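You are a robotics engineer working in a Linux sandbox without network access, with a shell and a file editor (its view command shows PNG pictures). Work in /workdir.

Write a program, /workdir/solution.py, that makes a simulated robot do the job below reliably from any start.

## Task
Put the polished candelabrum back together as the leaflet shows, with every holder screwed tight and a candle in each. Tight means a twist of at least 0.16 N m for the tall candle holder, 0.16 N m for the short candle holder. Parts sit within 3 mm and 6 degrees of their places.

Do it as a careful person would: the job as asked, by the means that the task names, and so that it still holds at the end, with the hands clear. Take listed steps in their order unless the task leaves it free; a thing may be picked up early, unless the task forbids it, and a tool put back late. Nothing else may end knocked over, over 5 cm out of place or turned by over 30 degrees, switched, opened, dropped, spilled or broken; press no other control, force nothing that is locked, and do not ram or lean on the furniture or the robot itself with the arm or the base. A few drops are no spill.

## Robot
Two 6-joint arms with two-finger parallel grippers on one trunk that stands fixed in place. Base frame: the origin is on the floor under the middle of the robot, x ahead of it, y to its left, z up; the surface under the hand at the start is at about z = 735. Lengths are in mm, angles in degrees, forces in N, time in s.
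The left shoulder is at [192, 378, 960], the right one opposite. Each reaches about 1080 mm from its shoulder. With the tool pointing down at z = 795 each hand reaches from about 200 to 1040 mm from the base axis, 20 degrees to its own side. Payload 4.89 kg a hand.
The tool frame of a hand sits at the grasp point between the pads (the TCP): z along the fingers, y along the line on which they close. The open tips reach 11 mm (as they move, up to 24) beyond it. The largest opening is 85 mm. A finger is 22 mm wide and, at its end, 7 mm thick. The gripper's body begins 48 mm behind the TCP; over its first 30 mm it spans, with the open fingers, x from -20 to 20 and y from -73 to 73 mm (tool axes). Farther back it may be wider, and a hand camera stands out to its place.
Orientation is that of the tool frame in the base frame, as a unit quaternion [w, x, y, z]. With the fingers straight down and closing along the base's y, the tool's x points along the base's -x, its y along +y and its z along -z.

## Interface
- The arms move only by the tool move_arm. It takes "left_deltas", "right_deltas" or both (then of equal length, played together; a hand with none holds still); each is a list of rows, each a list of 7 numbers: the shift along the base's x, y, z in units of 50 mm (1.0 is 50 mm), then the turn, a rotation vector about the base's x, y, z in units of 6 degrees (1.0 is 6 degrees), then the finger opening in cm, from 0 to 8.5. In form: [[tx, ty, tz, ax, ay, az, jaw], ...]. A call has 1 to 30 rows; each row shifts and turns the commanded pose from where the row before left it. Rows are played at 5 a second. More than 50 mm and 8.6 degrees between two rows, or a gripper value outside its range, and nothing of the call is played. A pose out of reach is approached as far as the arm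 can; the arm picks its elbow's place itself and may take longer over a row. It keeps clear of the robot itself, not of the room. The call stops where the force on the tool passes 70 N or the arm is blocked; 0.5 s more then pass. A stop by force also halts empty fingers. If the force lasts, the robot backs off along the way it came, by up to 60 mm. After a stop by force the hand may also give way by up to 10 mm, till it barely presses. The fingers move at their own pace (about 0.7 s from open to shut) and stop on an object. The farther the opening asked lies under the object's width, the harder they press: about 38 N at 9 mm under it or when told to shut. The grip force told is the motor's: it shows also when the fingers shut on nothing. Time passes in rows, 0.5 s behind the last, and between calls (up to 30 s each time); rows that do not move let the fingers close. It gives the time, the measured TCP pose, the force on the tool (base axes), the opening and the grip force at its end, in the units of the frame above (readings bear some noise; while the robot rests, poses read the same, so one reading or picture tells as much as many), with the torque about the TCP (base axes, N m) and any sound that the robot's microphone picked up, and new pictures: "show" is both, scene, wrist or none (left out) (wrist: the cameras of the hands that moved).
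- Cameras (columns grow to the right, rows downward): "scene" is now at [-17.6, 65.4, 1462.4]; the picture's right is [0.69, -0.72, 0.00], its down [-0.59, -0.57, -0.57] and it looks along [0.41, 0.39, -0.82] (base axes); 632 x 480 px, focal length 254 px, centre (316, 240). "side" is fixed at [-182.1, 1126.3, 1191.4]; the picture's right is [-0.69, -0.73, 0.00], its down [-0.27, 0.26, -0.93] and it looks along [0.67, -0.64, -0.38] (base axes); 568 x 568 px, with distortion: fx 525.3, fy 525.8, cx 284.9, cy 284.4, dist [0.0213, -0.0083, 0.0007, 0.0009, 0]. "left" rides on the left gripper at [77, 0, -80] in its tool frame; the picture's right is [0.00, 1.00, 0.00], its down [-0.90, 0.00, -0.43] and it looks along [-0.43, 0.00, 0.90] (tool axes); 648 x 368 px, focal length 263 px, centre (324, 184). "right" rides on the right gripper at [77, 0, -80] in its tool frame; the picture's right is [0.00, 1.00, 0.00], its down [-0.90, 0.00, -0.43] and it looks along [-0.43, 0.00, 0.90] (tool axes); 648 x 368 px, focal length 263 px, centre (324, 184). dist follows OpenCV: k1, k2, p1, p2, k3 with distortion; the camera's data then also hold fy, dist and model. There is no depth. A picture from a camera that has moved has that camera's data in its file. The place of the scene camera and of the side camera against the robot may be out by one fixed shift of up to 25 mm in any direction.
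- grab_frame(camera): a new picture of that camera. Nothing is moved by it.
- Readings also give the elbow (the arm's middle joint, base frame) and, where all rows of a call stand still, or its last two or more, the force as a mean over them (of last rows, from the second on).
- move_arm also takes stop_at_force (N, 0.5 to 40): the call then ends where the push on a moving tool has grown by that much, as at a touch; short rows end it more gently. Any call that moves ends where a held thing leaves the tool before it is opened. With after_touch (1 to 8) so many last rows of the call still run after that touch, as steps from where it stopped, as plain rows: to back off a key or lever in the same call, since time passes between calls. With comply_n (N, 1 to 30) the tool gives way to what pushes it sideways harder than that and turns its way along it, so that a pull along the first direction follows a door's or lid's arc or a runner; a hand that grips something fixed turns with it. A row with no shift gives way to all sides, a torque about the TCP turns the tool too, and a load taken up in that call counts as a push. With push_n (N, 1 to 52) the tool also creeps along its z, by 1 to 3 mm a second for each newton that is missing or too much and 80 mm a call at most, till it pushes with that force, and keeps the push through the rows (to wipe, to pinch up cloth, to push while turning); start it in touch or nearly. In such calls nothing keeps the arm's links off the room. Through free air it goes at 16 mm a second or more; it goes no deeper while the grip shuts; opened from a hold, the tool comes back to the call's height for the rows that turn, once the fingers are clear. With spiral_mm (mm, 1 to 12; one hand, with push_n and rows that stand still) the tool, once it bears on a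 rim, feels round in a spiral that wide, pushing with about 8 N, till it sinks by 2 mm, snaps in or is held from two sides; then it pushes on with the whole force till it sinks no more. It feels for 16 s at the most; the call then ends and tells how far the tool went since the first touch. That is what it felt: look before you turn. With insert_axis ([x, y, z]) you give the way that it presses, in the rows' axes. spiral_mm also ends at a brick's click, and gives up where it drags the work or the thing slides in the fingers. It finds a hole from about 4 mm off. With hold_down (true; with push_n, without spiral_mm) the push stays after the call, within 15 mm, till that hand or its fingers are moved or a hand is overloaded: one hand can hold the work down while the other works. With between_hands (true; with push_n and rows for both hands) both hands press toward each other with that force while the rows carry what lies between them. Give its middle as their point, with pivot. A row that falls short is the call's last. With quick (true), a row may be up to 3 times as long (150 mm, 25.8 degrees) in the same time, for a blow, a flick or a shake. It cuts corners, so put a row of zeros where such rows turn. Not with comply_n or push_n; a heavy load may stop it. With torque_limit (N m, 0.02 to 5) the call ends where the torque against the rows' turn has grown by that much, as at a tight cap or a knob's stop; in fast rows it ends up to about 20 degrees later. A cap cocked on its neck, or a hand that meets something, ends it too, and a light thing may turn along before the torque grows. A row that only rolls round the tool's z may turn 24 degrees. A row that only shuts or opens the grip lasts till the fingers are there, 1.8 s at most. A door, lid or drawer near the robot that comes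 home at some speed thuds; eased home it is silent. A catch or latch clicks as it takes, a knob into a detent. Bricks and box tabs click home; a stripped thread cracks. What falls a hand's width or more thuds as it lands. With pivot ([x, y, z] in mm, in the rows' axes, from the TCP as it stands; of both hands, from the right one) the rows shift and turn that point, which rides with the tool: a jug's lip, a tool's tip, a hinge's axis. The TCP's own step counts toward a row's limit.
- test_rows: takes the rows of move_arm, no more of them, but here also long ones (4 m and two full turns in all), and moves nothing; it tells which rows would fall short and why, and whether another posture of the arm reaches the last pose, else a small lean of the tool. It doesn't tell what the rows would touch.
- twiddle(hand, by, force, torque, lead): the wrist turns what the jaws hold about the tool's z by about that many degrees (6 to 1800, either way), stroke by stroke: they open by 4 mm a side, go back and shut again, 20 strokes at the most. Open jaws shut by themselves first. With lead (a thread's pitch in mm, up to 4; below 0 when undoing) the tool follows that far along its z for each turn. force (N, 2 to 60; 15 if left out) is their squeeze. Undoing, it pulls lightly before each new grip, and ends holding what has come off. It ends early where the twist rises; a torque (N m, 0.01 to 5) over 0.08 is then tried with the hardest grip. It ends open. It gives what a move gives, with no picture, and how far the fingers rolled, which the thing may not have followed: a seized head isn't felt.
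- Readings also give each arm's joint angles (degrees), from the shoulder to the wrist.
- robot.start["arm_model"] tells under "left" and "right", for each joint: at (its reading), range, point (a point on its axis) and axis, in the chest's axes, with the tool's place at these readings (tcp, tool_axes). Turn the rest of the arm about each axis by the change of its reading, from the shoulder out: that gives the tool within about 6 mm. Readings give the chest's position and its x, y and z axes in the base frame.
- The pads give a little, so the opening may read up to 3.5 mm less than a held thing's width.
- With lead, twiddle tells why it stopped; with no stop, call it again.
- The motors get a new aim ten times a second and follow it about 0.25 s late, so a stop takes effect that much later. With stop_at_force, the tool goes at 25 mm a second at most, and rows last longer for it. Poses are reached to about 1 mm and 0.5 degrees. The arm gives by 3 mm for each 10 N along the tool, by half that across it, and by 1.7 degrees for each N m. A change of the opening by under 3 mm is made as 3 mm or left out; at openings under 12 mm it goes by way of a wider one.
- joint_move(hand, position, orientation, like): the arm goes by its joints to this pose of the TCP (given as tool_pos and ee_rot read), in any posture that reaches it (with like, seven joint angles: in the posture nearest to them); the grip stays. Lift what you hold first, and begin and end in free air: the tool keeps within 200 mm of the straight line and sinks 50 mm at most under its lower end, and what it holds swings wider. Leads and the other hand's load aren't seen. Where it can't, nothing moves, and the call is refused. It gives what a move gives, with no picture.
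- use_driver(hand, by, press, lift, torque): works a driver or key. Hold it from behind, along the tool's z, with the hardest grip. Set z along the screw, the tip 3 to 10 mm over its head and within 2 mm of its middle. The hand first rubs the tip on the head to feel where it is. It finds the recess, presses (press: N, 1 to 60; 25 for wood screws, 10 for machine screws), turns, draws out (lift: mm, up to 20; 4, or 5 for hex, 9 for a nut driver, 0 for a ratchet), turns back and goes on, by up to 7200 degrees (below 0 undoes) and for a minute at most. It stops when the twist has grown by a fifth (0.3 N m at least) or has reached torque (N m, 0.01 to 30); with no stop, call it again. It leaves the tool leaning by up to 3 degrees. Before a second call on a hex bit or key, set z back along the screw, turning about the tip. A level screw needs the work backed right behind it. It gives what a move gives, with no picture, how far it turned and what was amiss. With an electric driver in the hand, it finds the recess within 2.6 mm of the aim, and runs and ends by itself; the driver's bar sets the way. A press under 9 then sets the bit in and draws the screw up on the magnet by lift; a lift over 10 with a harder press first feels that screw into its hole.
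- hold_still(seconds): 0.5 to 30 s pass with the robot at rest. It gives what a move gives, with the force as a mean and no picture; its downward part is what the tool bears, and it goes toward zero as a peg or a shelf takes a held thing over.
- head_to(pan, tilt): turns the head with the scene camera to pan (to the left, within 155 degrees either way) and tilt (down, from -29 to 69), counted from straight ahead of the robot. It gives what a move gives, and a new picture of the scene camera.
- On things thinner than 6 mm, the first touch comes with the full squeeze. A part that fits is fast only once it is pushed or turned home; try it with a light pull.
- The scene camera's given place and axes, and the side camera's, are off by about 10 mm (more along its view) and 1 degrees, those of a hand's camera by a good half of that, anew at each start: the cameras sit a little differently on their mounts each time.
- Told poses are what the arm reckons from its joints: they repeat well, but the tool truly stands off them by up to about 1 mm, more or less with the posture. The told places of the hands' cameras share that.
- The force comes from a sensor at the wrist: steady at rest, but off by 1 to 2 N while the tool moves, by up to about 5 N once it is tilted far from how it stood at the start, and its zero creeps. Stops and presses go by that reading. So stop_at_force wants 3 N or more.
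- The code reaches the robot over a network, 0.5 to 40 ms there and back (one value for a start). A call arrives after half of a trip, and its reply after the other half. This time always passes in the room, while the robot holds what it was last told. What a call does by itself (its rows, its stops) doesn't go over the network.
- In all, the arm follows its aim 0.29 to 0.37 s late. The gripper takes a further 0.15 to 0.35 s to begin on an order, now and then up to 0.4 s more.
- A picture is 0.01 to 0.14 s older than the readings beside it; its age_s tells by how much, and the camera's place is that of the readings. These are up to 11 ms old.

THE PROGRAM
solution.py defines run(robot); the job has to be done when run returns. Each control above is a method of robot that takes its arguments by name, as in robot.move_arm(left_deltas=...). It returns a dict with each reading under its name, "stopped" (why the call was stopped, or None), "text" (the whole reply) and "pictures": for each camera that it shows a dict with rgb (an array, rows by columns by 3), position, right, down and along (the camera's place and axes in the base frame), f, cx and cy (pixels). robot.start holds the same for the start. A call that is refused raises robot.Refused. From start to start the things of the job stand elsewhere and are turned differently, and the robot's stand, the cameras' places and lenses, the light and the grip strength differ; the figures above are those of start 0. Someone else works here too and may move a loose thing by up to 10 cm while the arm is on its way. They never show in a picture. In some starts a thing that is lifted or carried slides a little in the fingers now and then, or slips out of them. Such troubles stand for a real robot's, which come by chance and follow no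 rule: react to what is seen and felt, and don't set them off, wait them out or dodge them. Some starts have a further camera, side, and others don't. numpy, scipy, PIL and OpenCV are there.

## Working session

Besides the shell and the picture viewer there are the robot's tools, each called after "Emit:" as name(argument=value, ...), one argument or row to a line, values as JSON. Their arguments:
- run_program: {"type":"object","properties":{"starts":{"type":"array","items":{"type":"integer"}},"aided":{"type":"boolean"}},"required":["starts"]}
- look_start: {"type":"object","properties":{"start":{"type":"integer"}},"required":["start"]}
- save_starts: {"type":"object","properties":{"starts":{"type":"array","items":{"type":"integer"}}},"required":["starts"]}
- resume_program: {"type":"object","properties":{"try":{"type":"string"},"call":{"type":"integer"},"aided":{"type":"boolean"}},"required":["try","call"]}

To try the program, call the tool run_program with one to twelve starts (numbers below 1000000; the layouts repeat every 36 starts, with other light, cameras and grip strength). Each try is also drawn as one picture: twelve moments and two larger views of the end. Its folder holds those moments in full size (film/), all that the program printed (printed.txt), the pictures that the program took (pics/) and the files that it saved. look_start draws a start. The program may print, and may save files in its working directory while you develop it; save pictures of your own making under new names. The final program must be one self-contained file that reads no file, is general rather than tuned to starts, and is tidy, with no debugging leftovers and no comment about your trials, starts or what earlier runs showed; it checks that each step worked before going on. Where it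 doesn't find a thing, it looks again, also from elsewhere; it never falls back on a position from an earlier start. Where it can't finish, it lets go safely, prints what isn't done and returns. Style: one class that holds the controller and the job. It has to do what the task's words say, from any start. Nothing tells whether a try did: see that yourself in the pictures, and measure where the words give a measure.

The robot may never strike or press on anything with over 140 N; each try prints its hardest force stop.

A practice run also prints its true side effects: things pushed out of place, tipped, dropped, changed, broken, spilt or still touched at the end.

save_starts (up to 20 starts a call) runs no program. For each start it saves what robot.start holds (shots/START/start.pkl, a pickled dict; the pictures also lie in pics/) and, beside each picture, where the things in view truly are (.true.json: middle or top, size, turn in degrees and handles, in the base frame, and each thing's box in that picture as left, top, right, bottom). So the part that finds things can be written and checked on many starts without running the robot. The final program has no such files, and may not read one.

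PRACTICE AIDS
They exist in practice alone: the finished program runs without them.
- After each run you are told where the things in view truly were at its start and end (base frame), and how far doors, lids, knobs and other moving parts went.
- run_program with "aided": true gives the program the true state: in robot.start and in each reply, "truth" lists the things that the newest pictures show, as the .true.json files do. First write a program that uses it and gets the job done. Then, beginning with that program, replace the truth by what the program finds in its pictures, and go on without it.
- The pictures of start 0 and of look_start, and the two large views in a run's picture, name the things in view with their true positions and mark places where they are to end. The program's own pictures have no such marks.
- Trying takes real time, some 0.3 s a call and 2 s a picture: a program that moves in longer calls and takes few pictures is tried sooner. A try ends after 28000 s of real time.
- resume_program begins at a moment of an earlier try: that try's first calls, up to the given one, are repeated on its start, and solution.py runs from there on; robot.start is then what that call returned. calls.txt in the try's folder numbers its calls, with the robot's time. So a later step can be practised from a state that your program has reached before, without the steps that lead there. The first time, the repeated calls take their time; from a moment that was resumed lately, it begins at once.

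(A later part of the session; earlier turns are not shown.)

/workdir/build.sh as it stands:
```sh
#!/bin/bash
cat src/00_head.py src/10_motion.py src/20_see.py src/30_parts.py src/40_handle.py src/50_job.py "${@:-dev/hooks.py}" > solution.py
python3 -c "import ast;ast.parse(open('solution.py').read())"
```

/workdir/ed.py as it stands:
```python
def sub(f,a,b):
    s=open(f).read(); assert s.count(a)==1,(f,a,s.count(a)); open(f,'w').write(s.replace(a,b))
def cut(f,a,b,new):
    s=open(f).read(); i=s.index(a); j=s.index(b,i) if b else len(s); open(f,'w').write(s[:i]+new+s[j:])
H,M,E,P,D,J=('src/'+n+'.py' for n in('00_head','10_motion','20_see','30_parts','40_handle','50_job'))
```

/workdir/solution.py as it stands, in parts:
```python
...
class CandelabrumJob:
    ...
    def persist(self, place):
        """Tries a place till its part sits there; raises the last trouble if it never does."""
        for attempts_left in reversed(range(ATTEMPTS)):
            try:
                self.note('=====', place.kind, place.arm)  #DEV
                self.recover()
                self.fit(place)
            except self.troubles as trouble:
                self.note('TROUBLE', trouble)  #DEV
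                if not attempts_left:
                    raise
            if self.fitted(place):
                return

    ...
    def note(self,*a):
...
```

Emit:
resume_program(
  try="033_start729",
  call=317,
  aided=true,
)

```text
start 729: the program crashed; ended at 963 s after 39 calls; force stops 0; side effects: none; picture: runs/036_start729/film.png
truly, at the start (base frame, mm): fluted column middle [610.0, 15.0, 772.0], turned 135.0 degrees; round collar middle [640.0, -78.0, 753.0], turned -148.0 degrees; candelabrum branch middle [1026.0, 87.0, 766.0], turned -35.0 degrees; drip pan middle [528.0, -87.0, 758.0], turned -135.0 degrees; drip pan middle [468.0, -147.0, 758.0], turned -135.0 degrees; drip pan middle [588.0, -147.0, 758.0], turned -135.0 degrees; drip pan middle [528.0, -207.0, 758.0], turned -135.0 degrees; ivory candle middle [740.0, -179.0, 793.0], turned -135.0 degrees; ivory candle middle [698.0, -221.0, 793.0], turned -135.0 degrees; ivory candle middle [655.0, -264.0, 793.0], turned -135.0 degrees; ivory candle middle [613.0, -306.0, 793.0], turned -135.0 degrees; ivory candle middle [571.0, -349.0, 793.0], turned -135.0 degrees; tall candle holder middle [499.0, -28.0, 753.0], turned 135.0 degrees; short candle holder middle [778.0, 189.0, 758.0], turned 126.0 degrees; short candle holder middle [846.0, 231.0, 762.0], turned -45.0 degrees; short candle holder middle [901.0, 309.0, 758.0], turned -117.0 degrees
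truly, at the end (base frame, mm): fluted column middle [723.0, -19.0, 802.0], turned 136.0 degrees; round collar middle [723.0, -19.0, 841.0], turned -143.0 degrees; candelabrum branch middle [723.0, -19.0, 858.0], turned -45.0 degrees; drip pan middle [788.0, 45.0, 876.0], turned -134.0 degrees; drip pan middle [468.0, -147.0, 758.0], turned -135.0 degrees; drip pan middle [433.0, -236.0, 748.0], turned -78.0 degrees; drip pan middle [528.0, -207.0, 758.0], turned -135.0 degrees; ivory candle middle [740.0, -179.0, 793.0], turned -135.0 degrees; ivory candle middle [698.0, -221.0, 793.0], turned -135.0 degrees; ivory candle middle [656.0, -264.0, 793.0], turned -135.0 degrees; ivory candle middle [613.0, -306.0, 793.0], turned -135.0 degrees; ivory candle middle [571.0, -349.0, 793.0], turned -135.0 degrees; tall candle holder middle [723.0, -20.0, 901.0], turned 122.0 degrees; short candle holder middle [779.0, 190.0, 758.0], turned 66.0 degrees; short candle holder middle [846.0, 231.0, 762.0], turned -45.0 degrees; short candle holder middle [900.0, 309.0, 758.0], turned -175.0 degrees
[865 #0 p-1] ===== pan 1
[872 #4 p1] inspect pan [ -71. -206.  748.] t 180 y 45 d [0.  0.3 0. ] g 1311 918 m 0.78 err [ 0.5 -0.2  0. ] t180
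[895 #8 p2] exact pan [ -71. -206.  748.] t 180 y 45 d [0. 0. 0.] g 1311 918 m 0.78 err [ 0.5 -0.2  0. ] t180
[904 #13 p2] pick pan left [105. -60.] bite 0.0 open 67.7 cost 78 w 48.5 41.1 [ 0.1 -0.4 -3.6]
[917 #18 p2] set down pan 0 [ -80. -350.  748.] [330.  45.] dz -1.4
[936 #26 p4] inspect pan [-101. -358.  748.] t 0 y 45 d [-20.    9.2   0. ] g 1662 1965 m 0.91 err [ 0.1 -0.2  0. ] t0
[950 #31 p6] locate left [1.5 1.1 0. ] 0.0 0.49
[955 #34 p7] exact pan [-101. -358.  748.] t 0 y 45 d [-0.3  0.3  0. ] g 0 0 m 0.0 err [-0.2  0.1  0. ] t0
[960 #37 p7] pick pan left [0. 0.] bite 6.0 open 67.7 cost 26 w 48.5 33.8 [ 0.6  0.  -0.5]
STOPPED #39 stopped in row 5 (left hand): the held thing left the tool; the commanded pose is now the measured one
[963 #39 p7] TROUBLE the pan slipped out or got caught

Traceback (most recent call last):
  File "solution.py", line 1830, in persist
    self.fit(place)
    ~~~~~~~~^^^^^^^
  File "solution.py", line 1772, in fit
    if not self.pick(part, grip):
           ~~~~~~~~~^^^^^^^^^^^^
  File "solution.py", line 1428, in pick
    raise RuntimeError(f"the {part.kind} slipped out or got caught")
RuntimeError: the pan slipped out or got caught

During handling of the above exception, another exception occurred:

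Traceback (most recent call last):
  File "solution.py", line 1935, in run
    try: J.persist(next(p for p in PLACES if not J.fitted(p)))
         ~~~~~~~~~^^^^^^^^^^^^^^^^^^^^^^^^^^^^^^^^^^^^^^^^^^^^
  File "solution.py", line 1832, in persist
    self.note('TROUBLE', trouble)  #DEV
    ~~~~~~~~~^^^^^^^^^^^^^^^^^^^^
  File "solution.py", line 1879, in note
    pickle.dump(st,open(f'state{self.robot.n}.pkl','wb'))
    ~~~~~~~~~~~^^^^^^^^^^^^^^^^^^^^^^^^^^^^^^^^^^^^^^^^^^
AttributeError: Can't get local object 'run.<locals>.<lambda>'
```

```bash
cd /workdir; grep -h -A2 "pick pan.*bite [638]" runs/0[23]*/log.txt | grep -v "^--" | cut -c1-140 | head -24; echo; grep -h -B1 "left the tool" runs/02[6-9]*/log.txt runs/03[23]*/log.txt | grep pick | cut -c1-120
```

```text
[871 #314 p100] pick pan right [330.   0.] bite 6.0 open 67.7 cost 26 w 49.9 32.0 [-0.1  0.2  0.4]
[879 #318 p101] hover right [330.   0.] foot [-0.1 -0.  24.5] snap [0.4 0.9 0. ] 0.41 err [-0.7  1.1 -0.4] t2
[882 #319 p101]   touch True left [-0.1 -0.6 -0.4] [0.0, 0.2, 1.4] 49.9
[761 #281 p86] pick pan right [105. -15.] bite 3.5 open 67.7 cost 117 w 48.0 29.3 [ 0.  -0.2  0.7]
[768 #285 p87] hover right [ 90. -15.] foot [-2.7 -0.  26.9] snap [ 3.  -3.5 -0. ] 0.18 err [-0.1 -0.4 -4.4] t22
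[771 #286 p87]   touch True left [-0.2  0.3  0.1] [0.8, 0.8, 0.3] 48.0
[1249 #513 p153] pick pan left [45. 15.] bite 3.5 open 67.7 cost 90 w 49.6 36.3 [0.5 0.  0.2]
[1255 #516 p153] INJECT pan 7 [  39. -240.  948.]
HEARD #517 ['heard: thud']
[1472 #613 p182] pick pan left [195.   0.] bite 6.0 open 67.7 cost 63 w 36.3 4.7 [ 0.5 -0.1  6.1]
[1475 #615 p182] TROUBLE the pan was not caught
    persist>fit
[1519 #632 p187] pick pan left [225.   0.] bite 6.0 open 67.7 cost 72 w 36.8 6.1 [ 0.4 -0.2  5.9]
[1522 #634 p187] TROUBLE the pan was not caught
    persist>fit
[1566 #651 p192] pick pan left [ 0. 15.] bite 3.5 open 67.7 cost 83 w 39.7 2.5 [-0.4 -0.3  1.6]
[1569 #653 p192] TROUBLE the pan was not caught
    persist>fit
[1078 #420 p123] pick pan right [15. 15.] bite 3.5 open 67.7 cost 107 w 49.6 20.4 [-0.3 -0.1  0.9]
[1088 #424 p124] hover right [15. 15.] foot [ 2.2 -0.  27.3] snap [ 0.1  1.9 -0. ] 0.51 err [-0.1 -0.3 -0.4] t1
[1090 #425 p124]   touch True left [-0.8  0.1 -0.2] [0.1, 0.5, 1.2] 49.6
[692 #255 p79] pick pan left [255.   0.] bite 6.0 open 67.7 cost 55 w 49.7 36.9 [0.4 0.1 0.4]
[698 #258 p79] INJECT pan 8 [ -36. -154.  960.]
HEARD #259 ['heard: thud']

[1178 #400 p118] pick short holder left [407.   0.] bite 12.0 open 48.5 cost 3 w 29.7 30.5 [-0.2  0.3 -0.2]
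[1753 #561 p154] pick short holder right [16. 38.] bite 8.5 open 39.5 cost 107 w 30.8 30.4 [-1.1 -0.2  0.2]
[1238 #388 p109] pick short holder left [275.  30.] bite 8.5 open 48.5 cost 35 w 30.0 21.7 [ 0.4 -0.2  0.2]
[1228 #412 p124] pick short holder right [270. -60.] bite 8.5 open 48.5 cost 101 w 29.6 31.9 [ 0.2 -0.2  0.5]
[370 #157 p51] pick tall holder right [270. -53.] bite 8.5 open 39.5 cost 119 w 29.5 22.1 [-0.2 -0.4  0.3]
[327 #148 p47] pick branch left [385.   0.] bite 12.0 open 46.0 cost 1 w 28.1 45.2 [ 0.1  0.1 -0.1]
[260 #111 p39] pick tall holder left [286.   0.] bite 12.0 open 48.5 cost 3 w 30.1 37.8 [-0.4  0.   0.2]
[291 #133 p48] pick tall holder right [319.   0.] bite 12.0 open 72.96091550178018 cost 32 w 51.8 26.9 [0.  0.7 0.1]
[275 #128 p40] pick short holder left [294.   0.] bite 12.0 open 48.5 cost 3 w 29.6 31.8 [-0.1  0.6  0.4]
[508 #230 p65] pick tall holder right [330.   0.] bite 12.0 open 48.5 cost 0 w 30.0 29.7 [-0.4  0.2  0.3]
[1471 #475 p117] pick short holder right [49. 15.] bite 12.0 open 48.5 cost 25 w 29.9 29.1 [-0.   0.7 -0.4]
[156 #62 p25] pick column right [-30.  30.] bite 12.0 open 58.0 cost 25 w 40.0 21.9 [0.2 0.5 0.3]
[521 #228 p72] pick collar left [-45.  15.] bite 6.0 open 52.3 cost 61 w 34.9 21.6 [ 0.4 -0.5 -0.1]
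```

```bash
cd /workdir; cat > e9.py <<'E'
from ed import *
sub(J,'''        except self.troubles as trouble:
            print(f"Stopped''','''        except Exception as trouble:
            import traceback; self.note('END', traceback.format_exc())  #DEV
            print(f"Stopped''')
E
python3 e9.py; ./build.sh; cp solution.py v/sol_037.py
```

```text
(no output)
```

Emit:
run_program(
  starts=[1081,1083,1084,1086,1088,1089,1090,1091,1092,1093,1094,1095],
  aided=true,
)

```text
start 1081: the program ran to its end; ended at 1656 s after 527 calls; force stops 0; side effects: none; picture: runs/037_start1081/film.png
truly, at the start (base frame, mm): fluted column middle [691.0, -73.0, 772.0], turned 75.0 degrees; round collar middle [863.0, -12.0, 753.0], turned -29.0 degrees; candelabrum branch middle [1002.0, 161.0, 766.0], turned -90.0 degrees; drip pan middle [564.0, -52.0, 758.0], turned -135.0 degrees; drip pan middle [503.0, -112.0, 758.0], turned -135.0 degrees; drip pan middle [624.0, -112.0, 758.0], turned -135.0 degrees; drip pan middle [564.0, -172.0, 758.0], turned -135.0 degrees; ivory candle middle [776.0, -144.0, 793.0], turned -135.0 degrees; ivory candle middle [733.0, -186.0, 793.0], turned -135.0 degrees; ivory candle middle [691.0, -228.0, 793.0], turned -135.0 degrees; ivory candle middle [648.0, -271.0, 793.0], turned -135.0 degrees; ivory candle middle [606.0, -313.0, 793.0], turned -135.0 degrees; tall candle holder middle [735.0, 172.0, 756.0], turned -141.0 degrees; short candle holder middle [829.0, 214.0, 762.0], turned -45.0 degrees; short candle holder middle [882.0, 267.0, 762.0], turned -45.0 degrees; short candle holder middle [947.0, 374.0, 758.0], turned 34.0 degrees
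truly, at the end (base frame, mm): fluted column middle [759.0, 17.0, 802.0], turned 75.0 degrees; round collar middle [759.0, 16.0, 841.0], turned -14.0 degrees; candelabrum branch middle [759.0, 17.0, 858.0], turned -45.0 degrees; drip pan middle [695.0, 83.0, 876.0], turned -136.0 degrees; drip pan middle [824.0, -49.0, 876.0], turned -136.0 degrees; drip pan middle [825.0, 82.0, 876.0], turned -136.0 degrees; drip pan middle [694.0, -48.0, 876.0], turned -136.0 degrees; ivory candle middle [824.0, 82.0, 940.0], turned -135.0 degrees; ivory candle middle [694.0, 82.0, 940.0], turned -135.0 degrees; ivory candle middle [693.0, -48.0, 940.0], turned -135.0 degrees; ivory candle middle [823.0, -49.0, 940.0], turned -135.0 degrees; ivory candle middle [759.0, 16.0, 955.0], turned -135.0 degrees; tall candle holder middle [759.0, 17.0, 901.0], turned -27.0 degrees; short candle holder middle [824.0, 81.0, 893.0], turned -157.0 degrees; short candle holder middle [694.0, 82.0, 893.0], turned -63.0 degrees; short candle holder middle [693.0, -48.0, 893.0], turned 141.0 degrees
The candelabrum is put together.
fitted 17 troubles 0 searches 0 spirals 0 heard 0 cpu 131

start 1083: the program ran to its end; ended at 1777 s after 578 calls; force stops 0; side effects: none; picture: runs/037_start1083/film.png
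truly, at the start (base frame, mm): fluted column middle [626.0, 141.0, 772.0], turned 90.0 degrees; round collar middle [628.0, -292.0, 753.0], turned 85.0 degrees; candelabrum branch middle [909.0, 146.0, 766.0], turned 144.0 degrees; drip pan middle [458.0, -87.0, 758.0], turned -135.0 degrees; drip pan middle [397.0, -147.0, 758.0], turned -135.0 degrees; drip pan middle [518.0, -147.0, 758.0], turned -135.0 degrees; drip pan middle [458.0, -207.0, 758.0], turned -135.0 degrees; ivory candle middle [670.0, -179.0, 793.0], turned -135.0 degrees; ivory candle middle [627.0, -221.0, 793.0], turned -135.0 degrees; ivory candle middle [585.0, -264.0, 793.0], turned -135.0 degrees; ivory candle middle [542.0, -306.0, 793.0], turned -135.0 degrees; ivory candle middle [500.0, -348.0, 793.0], turned -135.0 degrees; tall candle holder middle [801.0, -201.0, 749.0], turned 50.0 degrees; short candle holder middle [763.0, 62.0, 758.0], turned 37.0 degrees; short candle holder middle [776.0, 232.0, 762.0], turned -45.0 degrees; short candle holder middle [780.0, 331.0, 754.0], turned 148.0 degrees
truly, at the end (base frame, mm): fluted column middle [655.0, -18.0, 802.0], turned 90.0 degrees; round collar middle [655.0, -17.0, 841.0], turned 101.0 degrees; candelabrum branch middle [655.0, -18.0, 858.0], turned 136.0 degrees; drip pan middle [589.0, 47.0, 876.0], turned -134.0 degrees; drip pan middle [721.0, -81.0, 876.0], turned -134.0 degrees; drip pan middle [720.0, 48.0, 876.0], turned -135.0 degrees; drip pan middle [592.0, -83.0, 876.0], turned -134.0 degrees; ivory candle middle [719.0, 48.0, 940.0], turned -136.0 degrees; ivory candle middle [590.0, 47.0, 940.0], turned -135.0 degrees; ivory candle middle [591.0, -83.0, 940.0], turned -135.0 degrees; ivory candle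 middle [721.0, -82.0, 940.0], turned -135.0 degrees; ivory candle middle [655.0, -17.0, 955.0], turned -135.0 degrees; tall candle holder middle [655.0, -18.0, 901.0], turned -145.0 degrees; short candle holder middle [720.0, 48.0, 893.0], turned 107.0 degrees; short candle holder middle [589.0, 47.0, 893.0], turned -77.0 degrees; short candle holder middle [721.0, -82.0, 893.0], turned 108.0 degrees
The candelabrum is put together.
fitted 17 troubles 0 searches 0 spirals 0 heard 0 cpu 142

start 1084: the program ran to its end; ended at 1923 s after 649 calls; force stops 0; side effects: none; picture: runs/037_start1084/film.png
truly, at the start (base frame, mm): fluted column middle [858.0, 57.0, 772.0], turned 3.0 degrees; round collar middle [730.0, 50.0, 753.0], turned -90.0 degrees; candelabrum branch middle [1080.0, 120.0, 766.0], turned 37.0 degrees; drip pan middle [599.0, -87.0, 758.0], turned -135.0 degrees; drip pan middle [539.0, -147.0, 758.0], turned -135.0 degrees; drip pan middle [659.0, -147.0, 758.0], turned -135.0 degrees; drip pan middle [599.0, -207.0, 758.0], turned -135.0 degrees; ivory candle middle [811.0, -179.0, 793.0], turned -135.0 degrees; ivory candle middle [769.0, -221.0, 793.0], turned -135.0 degrees; ivory candle middle [726.0, -264.0, 793.0], turned -135.0 degrees; ivory candle middle [684.0, -306.0, 793.0], turned -135.0 degrees; ivory candle middle [641.0, -349.0, 793.0], turned -135.0 degrees; tall candle holder middle [757.0, 148.0, 752.0], turned 144.0 degrees; short candle holder middle [833.0, 148.0, 758.0], turned 130.0 degrees; short candle holder middle [935.0, 192.0, 758.0], turned 155.0 degrees; short candle holder middle [921.0, 283.0, 758.0], turned 115.0 degrees
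truly, at the end (base frame, mm): fluted column middle [793.0, -21.0, 802.0], turned 5.0 degrees; round collar middle [793.0, -21.0, 841.0], turned -95.0 degrees; candelabrum branch middle [793.0, -21.0, 858.0], turned 45.0 degrees; drip pan middle [728.0, 44.0, 876.0], turned -135.0 degrees; drip pan middle [858.0, -86.0, 876.0], turned -135.0 degrees; drip pan middle [857.0, 44.0, 876.0], turned -135.0 degrees; drip pan middle [728.0, -86.0, 876.0], turned -135.0 degrees; ivory candle middle [858.0, 44.0, 940.0], turned -135.0 degrees; ivory candle middle [728.0, 45.0, 940.0], turned -135.0 degrees; ivory candle middle [727.0, -86.0, 940.0], turned -135.0 degrees; ivory candle middle [858.0, -86.0, 940.0], turned -135.0 degrees; ivory candle middle [793.0, -21.0, 955.0], turned -135.0 degrees; tall candle holder middle [793.0, -20.0, 901.0], turned 25.0 degrees; short candle holder middle [858.0, 44.0, 893.0], turned 50.0 degrees; short candle holder middle [728.0, -85.0, 893.0], turned 33.0 degrees; short candle holder middle [728.0, 45.0, 893.0], turned 37.0 degrees
The candelabrum is put together.
fitted 17 troubles 0 searches 0 spirals 0 heard 0 cpu 144

start 1086: the program ran to its end; ended at 1934 s after 637 calls; force stops 0; side effects: none; picture: runs/037_start1086/film.png
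truly, at the start (base frame, mm): fluted column middle [626.0, 2.0, 772.0], turned -120.0 degrees; round collar middle [658.0, 203.0, 745.0], turned -165.0 degrees; candelabrum branch middle [967.0, 196.0, 766.0], turned -90.0 degrees; drip pan middle [528.0, -16.0, 758.0], turned -135.0 degrees; drip pan middle [468.0, -76.0, 758.0], turned -135.0 degrees; drip pan middle [588.0, -76.0, 758.0], turned -135.0 degrees; drip pan middle [528.0, -136.0, 758.0], turned -135.0 degrees; ivory candle middle [740.0, -108.0, 793.0], turned -135.0 degrees; ivory candle middle [698.0, -150.0, 793.0], turned -135.0 degrees; ivory candle middle [656.0, -193.0, 793.0], turned -135.0 degrees; ivory candle middle [613.0, -235.0, 793.0], turned -135.0 degrees; ivory candle middle [571.0, -278.0, 793.0], turned -135.0 degrees; tall candle holder middle [666.0, -65.0, 757.0], turned 139.0 degrees; short candle holder middle [759.0, 272.0, 758.0], turned -178.0 degrees; short candle holder middle [823.0, 330.0, 758.0], turned 117.0 degrees; short candle holder middle [899.0, 355.0, 762.0], turned -45.0 degrees
truly, at the end (base frame, mm): fluted column middle [722.0, 52.0, 802.0], turned -119.0 degrees; round collar middle [723.0, 51.0, 841.0], turned -166.0 degrees; candelabrum branch middle [722.0, 52.0, 858.0], turned -45.0 degrees; drip pan middle [658.0, 118.0, 876.0], turned -136.0 degrees; drip pan middle [787.0, -12.0, 876.0], turned -135.0 degrees; drip pan middle [788.0, 117.0, 876.0], turned -136.0 degrees; drip pan middle [657.0, -12.0, 876.0], turned -136.0 degrees; ivory candle middle [788.0, 117.0, 940.0], turned -135.0 degrees; ivory candle middle [658.0, 118.0, 940.0], turned -135.0 degrees; ivory candle middle [656.0, -12.0, 940.0], turned -135.0 degrees; ivory candle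 middle [787.0, -13.0, 940.0], turned -135.0 degrees; ivory candle middle [723.0, 52.0, 955.0], turned -134.0 degrees; tall candle holder middle [722.0, 52.0, 901.0], turned 119.0 degrees; short candle holder middle [657.0, -12.0, 893.0], turned 56.0 degrees; short candle holder middle [658.0, 118.0, 893.0], turned 97.0 degrees; short candle holder middle [788.0, 117.0, 893.0], turned -64.0 degrees
The candelabrum is put together.
fitted 17 troubles 1 searches 0 spirals 2 heard 0 cpu 149

start 1088: the program ran to its end; ended at 1829 s after 613 calls; force stops 0; side effects: none; picture: runs/037_start1088/film.png
truly, at the start (base frame, mm): fluted column middle [359.0, 410.0, 772.0], turned -56.0 degrees; round collar middle [589.0, 377.0, 753.0], turned 15.0 degrees; candelabrum branch middle [548.0, 643.0, 766.0], turned -68.0 degrees; drip pan middle [385.0, 212.0, 758.0], turned -90.0 degrees; drip pan middle [385.0, 127.0, 758.0], turned -90.0 degrees; drip pan middle [470.0, 212.0, 758.0], turned -90.0 degrees; drip pan middle [470.0, 127.0, 758.0], turned -90.0 degrees; ivory candle middle [600.0, 297.0, 793.0], turned -90.0 degrees; ivory candle middle [600.0, 237.0, 793.0], turned -90.0 degrees; ivory candle middle [600.0, 177.0, 793.0], turned -90.0 degrees; ivory candle middle [600.0, 117.0, 793.0], turned -90.0 degrees; ivory candle middle [600.0, 57.0, 793.0], turned -90.0 degrees; tall candle holder middle [694.0, 293.0, 749.0], turned -172.0 degrees; short candle holder middle [357.0, 658.0, 758.0], turned -73.0 degrees; short candle holder middle [362.0, 524.0, 758.0], turned 136.0 degrees; short candle holder middle [345.0, 774.0, 758.0], turned -140.0 degrees
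truly, at the end (base frame, mm): fluted column middle [475.0, 398.0, 802.0], turned -54.0 degrees; round collar middle [476.0, 398.0, 841.0], turned 19.0 degrees; candelabrum branch middle [475.0, 398.0, 858.0], turned -90.0 degrees; drip pan middle [475.0, 490.0, 876.0], turned -59.0 degrees; drip pan middle [476.0, 306.0, 876.0], turned -74.0 degrees; drip pan middle [567.0, 398.0, 876.0], turned -89.0 degrees; drip pan middle [383.0, 396.0, 876.0], turned -44.0 degrees; ivory candle middle [568.0, 398.0, 940.0], turned -90.0 degrees; ivory candle middle [475.0, 490.0, 940.0], turned -60.0 degrees; ivory candle middle [383.0, 398.0, 940.0], turned -61.0 degrees; ivory candle middle [476.0, 306.0, 940.0], turned -90.0 degrees; ivory candle middle [476.0, 398.0, 955.0], turned -60.0 degrees; tall candle holder middle [475.0, 398.0, 901.0], turned 126.0 degrees; short candle holder middle [383.0, 397.0, 893.0], turned 140.0 degrees; short candle holder middle [567.0, 398.0, 893.0], turned 124.0 degrees; short candle holder middle [475.0, 490.0, 893.0], turned 163.0 degrees
The candelabrum is put together.
fitted 17 troubles 0 searches 0 spirals 0 heard 0 cpu 138

start 1089: the program ran to its end; ended at 1769 s after 574 calls; force stops 0; side effects: none; picture: runs/037_start1089/film.png
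truly, at the start (base frame, mm): fluted column middle [610.0, 15.0, 772.0], turned 135.0 degrees; round collar middle [640.0, -78.0, 753.0], turned -148.0 degrees; candelabrum branch middle [1026.0, 87.0, 766.0], turned -35.0 degrees; drip pan middle [528.0, -87.0, 758.0], turned -135.0 degrees; drip pan middle [468.0, -147.0, 758.0], turned -135.0 degrees; drip pan middle [588.0, -147.0, 758.0], turned -135.0 degrees; drip pan middle [528.0, -207.0, 758.0], turned -135.0 degrees; ivory candle middle [740.0, -179.0, 793.0], turned -135.0 degrees; ivory candle middle [698.0, -221.0, 793.0], turned -135.0 degrees; ivory candle middle [655.0, -264.0, 793.0], turned -135.0 degrees; ivory candle middle [613.0, -306.0, 793.0], turned -135.0 degrees; ivory candle middle [571.0, -349.0, 793.0], turned -135.0 degrees; tall candle holder middle [499.0, -28.0, 753.0], turned 135.0 degrees; short candle holder middle [778.0, 189.0, 758.0], turned 126.0 degrees; short candle holder middle [846.0, 231.0, 762.0], turned -45.0 degrees; short candle holder middle [901.0, 309.0, 758.0], turned -117.0 degrees
truly, at the end (base frame, mm): fluted column middle [723.0, -20.0, 802.0], turned 136.0 degrees; round collar middle [722.0, -19.0, 841.0], turned -146.0 degrees; candelabrum branch middle [722.0, -19.0, 858.0], turned -46.0 degrees; drip pan middle [658.0, 47.0, 876.0], turned -136.0 degrees; drip pan middle [787.0, -85.0, 876.0], turned -136.0 degrees; drip pan middle [788.0, 45.0, 876.0], turned -136.0 degrees; drip pan middle [656.0, -84.0, 876.0], turned -135.0 degrees; ivory candle middle [789.0, 45.0, 940.0], turned -135.0 degrees; ivory candle middle [658.0, 46.0, 940.0], turned -135.0 degrees; ivory candle middle [656.0, -84.0, 940.0], turned -135.0 degrees; ivory candle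 middle [787.0, -86.0, 940.0], turned -135.0 degrees; ivory candle middle [723.0, -19.0, 955.0], turned -135.0 degrees; tall candle holder middle [723.0, -19.0, 901.0], turned 123.0 degrees; short candle holder middle [786.0, -85.0, 893.0], turned 85.0 degrees; short candle holder middle [788.0, 45.0, 893.0], turned -62.0 degrees; short candle holder middle [656.0, -84.0, 893.0], turned 50.0 degrees
The candelabrum is put together.
fitted 17 troubles 0 searches 0 spirals 0 heard 0 cpu 139

start 1090: the program ran to its end; ended at 1978 s after 646 calls; force stops 0; side effects: none; picture: runs/037_start1090/film.png
truly, at the start (base frame, mm): fluted column middle [671.0, -163.0, 772.0], turned 116.0 degrees; round collar middle [666.0, 127.0, 749.0], turned 48.0 degrees; candelabrum branch middle [970.0, 44.0, 766.0], turned 75.0 degrees; drip pan middle [528.0, -87.0, 758.0], turned -135.0 degrees; drip pan middle [468.0, -147.0, 758.0], turned -135.0 degrees; drip pan middle [588.0, -147.0, 758.0], turned -135.0 degrees; drip pan middle [528.0, -207.0, 758.0], turned -135.0 degrees; ivory candle middle [740.0, -179.0, 793.0], turned -135.0 degrees; ivory candle middle [698.0, -221.0, 793.0], turned -135.0 degrees; ivory candle middle [655.0, -264.0, 793.0], turned -135.0 degrees; ivory candle middle [613.0, -306.0, 793.0], turned -135.0 degrees; ivory candle middle [571.0, -349.0, 793.0], turned -135.0 degrees; tall candle holder middle [787.0, -148.0, 757.0], turned -24.0 degrees; short candle holder middle [754.0, 148.0, 758.0], turned -163.0 degrees; short candle holder middle [886.0, 200.0, 758.0], turned 26.0 degrees; short candle holder middle [879.0, 316.0, 758.0], turned -150.0 degrees
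truly, at the end (base frame, mm): fluted column middle [723.0, -19.0, 802.0], turned 116.0 degrees; round collar middle [723.0, -19.0, 841.0], turned -28.0 degrees; candelabrum branch middle [723.0, -20.0, 858.0], turned 134.0 degrees; drip pan middle [659.0, 45.0, 876.0], turned -135.0 degrees; drip pan middle [787.0, -85.0, 876.0], turned -135.0 degrees; drip pan middle [789.0, 45.0, 876.0], turned -129.0 degrees; drip pan middle [656.0, -84.0, 876.0], turned -135.0 degrees; ivory candle middle [789.0, 45.0, 940.0], turned -135.0 degrees; ivory candle middle [658.0, 46.0, 940.0], turned -135.0 degrees; ivory candle middle [657.0, -84.0, 940.0], turned -135.0 degrees; ivory candle middle [786.0, -85.0, 940.0], turned -135.0 degrees; ivory candle middle [722.0, -19.0, 955.0], turned -134.0 degrees; tall candle holder middle [722.0, -19.0, 901.0], turned 31.0 degrees; short candle holder middle [788.0, 45.0, 893.0], turned 157.0 degrees; short candle holder middle [657.0, -84.0, 893.0], turned 65.0 degrees; short candle holder middle [787.0, -85.0, 893.0], turned 34.0 degrees
The candelabrum is put together.
fitted 17 troubles 0 searches 1 spirals 0 heard 0 cpu 156

start 1091: the program ran to its end; ended at 1849 s after 590 calls; force stops 0; side effects: none; picture: runs/037_start1091/film.png
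truly, at the start (base frame, mm): fluted column middle [884.0, -41.0, 772.0], turned -47.0 degrees; round collar middle [629.0, 178.0, 745.0], turned -46.0 degrees; candelabrum branch middle [1032.0, 150.0, 766.0], turned 42.0 degrees; drip pan middle [528.0, -16.0, 758.0], turned -135.0 degrees; drip pan middle [468.0, -76.0, 758.0], turned -135.0 degrees; drip pan middle [588.0, -76.0, 758.0], turned -135.0 degrees; drip pan middle [528.0, -136.0, 758.0], turned -135.0 degrees; ivory candle middle [740.0, -108.0, 793.0], turned -135.0 degrees; ivory candle middle [698.0, -151.0, 793.0], turned -135.0 degrees; ivory candle middle [655.0, -193.0, 793.0], turned -135.0 degrees; ivory candle middle [613.0, -235.0, 793.0], turned -135.0 degrees; ivory candle middle [571.0, -278.0, 793.0], turned -135.0 degrees; tall candle holder middle [667.0, -51.0, 757.0], turned 171.0 degrees; short candle holder middle [752.0, 230.0, 758.0], turned 125.0 degrees; short candle holder middle [846.0, 302.0, 762.0], turned -45.0 degrees; short candle holder middle [899.0, 355.0, 762.0], turned -45.0 degrees
truly, at the end (base frame, mm): fluted column middle [724.0, 52.0, 802.0], turned -45.0 degrees; round collar middle [724.0, 52.0, 841.0], turned -47.0 degrees; candelabrum branch middle [724.0, 52.0, 858.0], turned 45.0 degrees; drip pan middle [658.0, 118.0, 876.0], turned -135.0 degrees; drip pan middle [789.0, -13.0, 876.0], turned -136.0 degrees; drip pan middle [789.0, 118.0, 876.0], turned -135.0 degrees; drip pan middle [659.0, -12.0, 876.0], turned -135.0 degrees; ivory candle middle [789.0, 118.0, 940.0], turned -135.0 degrees; ivory candle middle [658.0, 118.0, 940.0], turned -135.0 degrees; ivory candle middle [658.0, -13.0, 940.0], turned -143.0 degrees; ivory candle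 middle [788.0, -13.0, 940.0], turned -135.0 degrees; ivory candle middle [724.0, 53.0, 955.0], turned -135.0 degrees; tall candle holder middle [723.0, 52.0, 901.0], turned 64.0 degrees; short candle holder middle [659.0, -13.0, 893.0], turned 69.0 degrees; short candle holder middle [789.0, 117.0, 893.0], turned -141.0 degrees; short candle holder middle [658.0, 117.0, 893.0], turned -83.0 degrees
The candelabrum is put together.
fitted 17 troubles 0 searches 0 spirals 0 heard 0 cpu 138

start 1092: the program ran to its end; ended at 2001 s after 626 calls; force stops 0; side effects: none; picture: runs/037_start1092/film.png
truly, at the start (base frame, mm): fluted column middle [638.0, 44.0, 764.0], turned 9.0 degrees; round collar middle [720.0, 71.0, 753.0], turned 158.0 degrees; candelabrum branch middle [1008.0, 124.0, 766.0], turned 44.0 degrees; drip pan middle [599.0, -87.0, 758.0], turned -135.0 degrees; drip pan middle [539.0, -147.0, 758.0], turned -135.0 degrees; drip pan middle [659.0, -147.0, 758.0], turned -135.0 degrees; drip pan middle [599.0, -207.0, 758.0], turned -135.0 degrees; ivory candle middle [811.0, -179.0, 793.0], turned -135.0 degrees; ivory candle middle [769.0, -221.0, 793.0], turned -135.0 degrees; ivory candle middle [726.0, -264.0, 793.0], turned -135.0 degrees; ivory candle middle [684.0, -306.0, 793.0], turned -135.0 degrees; ivory candle middle [641.0, -349.0, 793.0], turned -135.0 degrees; tall candle holder middle [1023.0, -132.0, 749.0], turned 170.0 degrees; short candle holder middle [866.0, 217.0, 758.0], turned 127.0 degrees; short candle holder middle [1019.0, 322.0, 755.0], turned 61.0 degrees; short candle holder middle [970.0, 284.0, 762.0], turned -45.0 degrees
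truly, at the end (base frame, mm): fluted column middle [793.0, -18.0, 802.0], turned 7.0 degrees; round collar middle [794.0, -18.0, 841.0], turned 156.0 degrees; candelabrum branch middle [794.0, -18.0, 858.0], turned 43.0 degrees; drip pan middle [731.0, 48.0, 876.0], turned -136.0 degrees; drip pan middle [857.0, -85.0, 876.0], turned -136.0 degrees; drip pan middle [861.0, 45.0, 876.0], turned -137.0 degrees; drip pan middle [727.0, -81.0, 876.0], turned -136.0 degrees; ivory candle middle [860.0, 45.0, 940.0], turned -136.0 degrees; ivory candle middle [730.0, 49.0, 940.0], turned -135.0 degrees; ivory candle middle [726.0, -81.0, 940.0], turned -135.0 degrees; ivory candle middle [857.0, -85.0, 940.0], turned -135.0 degrees; ivory candle middle [794.0, -18.0, 955.0], turned -135.0 degrees; tall candle holder middle [794.0, -17.0, 901.0], turned 7.0 degrees; short candle holder middle [857.0, -85.0, 893.0], turned 137.0 degrees; short candle holder middle [727.0, -81.0, 893.0], turned -128.0 degrees; short candle holder middle [731.0, 49.0, 893.0], turned -81.0 degrees
The candelabrum is put together.
fitted 17 troubles 0 searches 0 spirals 1 heard 0 cpu 146

start 1093: the program ran to its end; ended at 1835 s after 610 calls; force stops 0; side effects: none; picture: runs/037_start1093/film.png
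truly, at the start (base frame, mm): fluted column middle [747.0, -86.0, 764.0], turned 67.0 degrees; round collar middle [622.0, -9.0, 753.0], turned 133.0 degrees; candelabrum branch middle [910.0, 227.0, 766.0], turned -23.0 degrees; drip pan middle [457.0, 55.0, 758.0], turned -135.0 degrees; drip pan middle [397.0, -5.0, 758.0], turned -135.0 degrees; drip pan middle [518.0, -5.0, 758.0], turned -135.0 degrees; drip pan middle [458.0, -66.0, 758.0], turned -135.0 degrees; ivory candle middle [670.0, -37.0, 793.0], turned -135.0 degrees; ivory candle middle [627.0, -80.0, 793.0], turned -135.0 degrees; ivory candle middle [585.0, -122.0, 793.0], turned -135.0 degrees; ivory candle middle [542.0, -165.0, 793.0], turned -135.0 degrees; ivory candle middle [500.0, -207.0, 793.0], turned -135.0 degrees; tall candle holder middle [618.0, 293.0, 752.0], turned -162.0 degrees; short candle holder middle [716.0, 355.0, 758.0], turned 121.0 degrees; short candle holder middle [759.0, 410.0, 758.0], turned 61.0 degrees; short candle holder middle [817.0, 467.0, 758.0], turned 158.0 degrees
truly, at the end (base frame, mm): fluted column middle [653.0, 123.0, 802.0], turned 65.0 degrees; round collar middle [653.0, 124.0, 841.0], turned 88.0 degrees; candelabrum branch middle [653.0, 124.0, 858.0], turned -46.0 degrees; drip pan middle [590.0, 190.0, 876.0], turned -120.0 degrees; drip pan middle [716.0, 58.0, 876.0], turned -136.0 degrees; drip pan middle [719.0, 186.0, 876.0], turned -136.0 degrees; drip pan middle [587.0, 61.0, 876.0], turned -136.0 degrees; ivory candle middle [720.0, 187.0, 940.0], turned -135.0 degrees; ivory candle middle [589.0, 191.0, 940.0], turned -135.0 degrees; ivory candle middle [586.0, 61.0, 940.0], turned -135.0 degrees; ivory candle middle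 [716.0, 57.0, 940.0], turned -135.0 degrees; ivory candle middle [652.0, 124.0, 955.0], turned -135.0 degrees; tall candle holder middle [653.0, 124.0, 901.0], turned 27.0 degrees; short candle holder middle [589.0, 190.0, 893.0], turned 52.0 degrees; short candle holder middle [586.0, 60.0, 893.0], turned 49.0 degrees; short candle holder middle [716.0, 57.0, 893.0], turned 49.0 degrees
The candelabrum is put together.
fitted 17 troubles 1 searches 1 spirals 1 heard 0 cpu 154

start 1094: the program ran to its end; ended at 1736 s after 613 calls; force stops 0; side effects: none; picture: runs/037_start1094/film.png
truly, at the start (base frame, mm): fluted column middle [487.0, 320.0, 772.0], turned 20.0 degrees; round collar middle [276.0, 432.0, 748.0], turned -135.0 degrees; candelabrum branch middle [563.0, 715.0, 766.0], turned 16.0 degrees; drip pan middle [335.0, 262.0, 758.0], turned -90.0 degrees; drip pan middle [335.0, 177.0, 758.0], turned -90.0 degrees; drip pan middle [420.0, 262.0, 758.0], turned -90.0 degrees; drip pan middle [420.0, 177.0, 758.0], turned -90.0 degrees; ivory candle middle [550.0, 347.0, 793.0], turned -90.0 degrees; ivory candle middle [550.0, 287.0, 793.0], turned -90.0 degrees; ivory candle middle [550.0, 227.0, 793.0], turned -90.0 degrees; ivory candle middle [550.0, 167.0, 793.0], turned -90.0 degrees; ivory candle middle [550.0, 107.0, 793.0], turned -90.0 degrees; tall candle holder middle [660.0, 330.0, 749.0], turned -29.0 degrees; short candle holder middle [387.0, 689.0, 758.0], turned 132.0 degrees; short candle holder middle [318.0, 692.0, 758.0], turned 162.0 degrees; short candle holder middle [336.0, 818.0, 758.0], turned -29.0 degrees
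truly, at the end (base frame, mm): fluted column middle [425.0, 447.0, 802.0], turned 81.0 degrees; round collar middle [426.0, 447.0, 841.0], turned -55.0 degrees; candelabrum branch middle [425.0, 446.0, 858.0], turned 1.0 degrees; drip pan middle [424.0, 538.0, 876.0], turned -59.0 degrees; drip pan middle [426.0, 355.0, 876.0], turned -90.0 degrees; drip pan middle [518.0, 447.0, 876.0], turned -75.0 degrees; drip pan middle [333.0, 445.0, 876.0], turned -45.0 degrees; ivory candle middle [516.0, 448.0, 940.0], turned -89.0 degrees; ivory candle middle [425.0, 538.0, 940.0], turned -60.0 degrees; ivory candle middle [332.0, 445.0, 940.0], turned -46.0 degrees; ivory candle middle [427.0, 354.0, 940.0], turned -75.0 degrees; ivory candle middle [425.0, 446.0, 955.0], turned -59.0 degrees; tall candle holder middle [425.0, 447.0, 901.0], turned -33.0 degrees; short candle holder middle [424.0, 538.0, 893.0], turned 29.0 degrees; short candle holder middle [333.0, 445.0, 893.0], turned 119.0 degrees; short candle holder middle [517.0, 447.0, 893.0], turned -21.0 degrees
The candelabrum is put together.
fitted 17 troubles 0 searches 0 spirals 0 heard 0 cpu 135

start 1095: the program ran to its end; ended at 1188 s after 470 calls; force stops 0; side effects: none; picture: runs/037_start1095/film.png
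truly, at the start (base frame, mm): fluted column middle [726.0, -196.0, 772.0], turned -65.0 degrees; round collar middle [671.0, -360.0, 745.0], turned 29.0 degrees; candelabrum branch middle [906.0, 116.0, 766.0], turned -111.0 degrees; drip pan middle [458.0, -87.0, 758.0], turned -135.0 degrees; drip pan middle [397.0, -147.0, 758.0], turned -135.0 degrees; drip pan middle [518.0, -147.0, 758.0], turned -135.0 degrees; drip pan middle [458.0, -207.0, 758.0], turned -135.0 degrees; ivory candle middle [670.0, -179.0, 793.0], turned -135.0 degrees; ivory candle middle [627.0, -221.0, 793.0], turned -135.0 degrees; ivory candle middle [585.0, -264.0, 793.0], turned -135.0 degrees; ivory candle middle [542.0, -306.0, 793.0], turned -135.0 degrees; ivory candle middle [500.0, -348.0, 793.0], turned -135.0 degrees; tall candle holder middle [568.0, 131.0, 747.0], turned 91.0 degrees; short candle holder middle [704.0, 201.0, 758.0], turned 18.0 degrees; short candle holder middle [776.0, 232.0, 762.0], turned -45.0 degrees; short candle holder middle [827.0, 320.0, 758.0], turned 75.0 degrees
truly, at the end (base frame, mm): fluted column middle [726.0, -196.0, 772.0], turned -65.0 degrees; round collar middle [671.0, -360.0, 745.0], turned 29.0 degrees; candelabrum branch middle [906.0, 116.0, 766.0], turned -111.0 degrees; drip pan middle [458.0, -87.0, 758.0], turned -135.0 degrees; drip pan middle [397.0, -147.0, 758.0], turned -135.0 degrees; drip pan middle [518.0, -147.0, 758.0], turned -135.0 degrees; drip pan middle [458.0, -207.0, 758.0], turned -135.0 degrees; ivory candle middle [670.0, -179.0, 793.0], turned -135.0 degrees; ivory candle middle [627.0, -221.0, 793.0], turned -135.0 degrees; ivory candle middle [585.0, -264.0, 793.0], turned -135.0 degrees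; ivory candle middle [542.0, -306.0, 793.0], turned -135.0 degrees; ivory candle middle [500.0, -348.0, 793.0], turned -135.0 degrees; tall candle holder middle [568.0, 131.0, 747.0], turned 91.0 degrees; short candle holder middle [704.0, 201.0, 758.0], turned 18.0 degrees; short candle holder middle [776.0, 232.0, 762.0], turned -45.0 degrees; short candle holder middle [827.0, 320.0, 758.0], turned 75.0 degrees
Stopped: no column could be found and stood up.
Not done: column, collar, branch, tall holder, pan, pan, pan, pan, short holder, short holder, short holder, short holder, candle, candle, candle, candle, candle.
fitted 0 troubles 6 searches 0 spirals 0 heard 0 cpu 310
```

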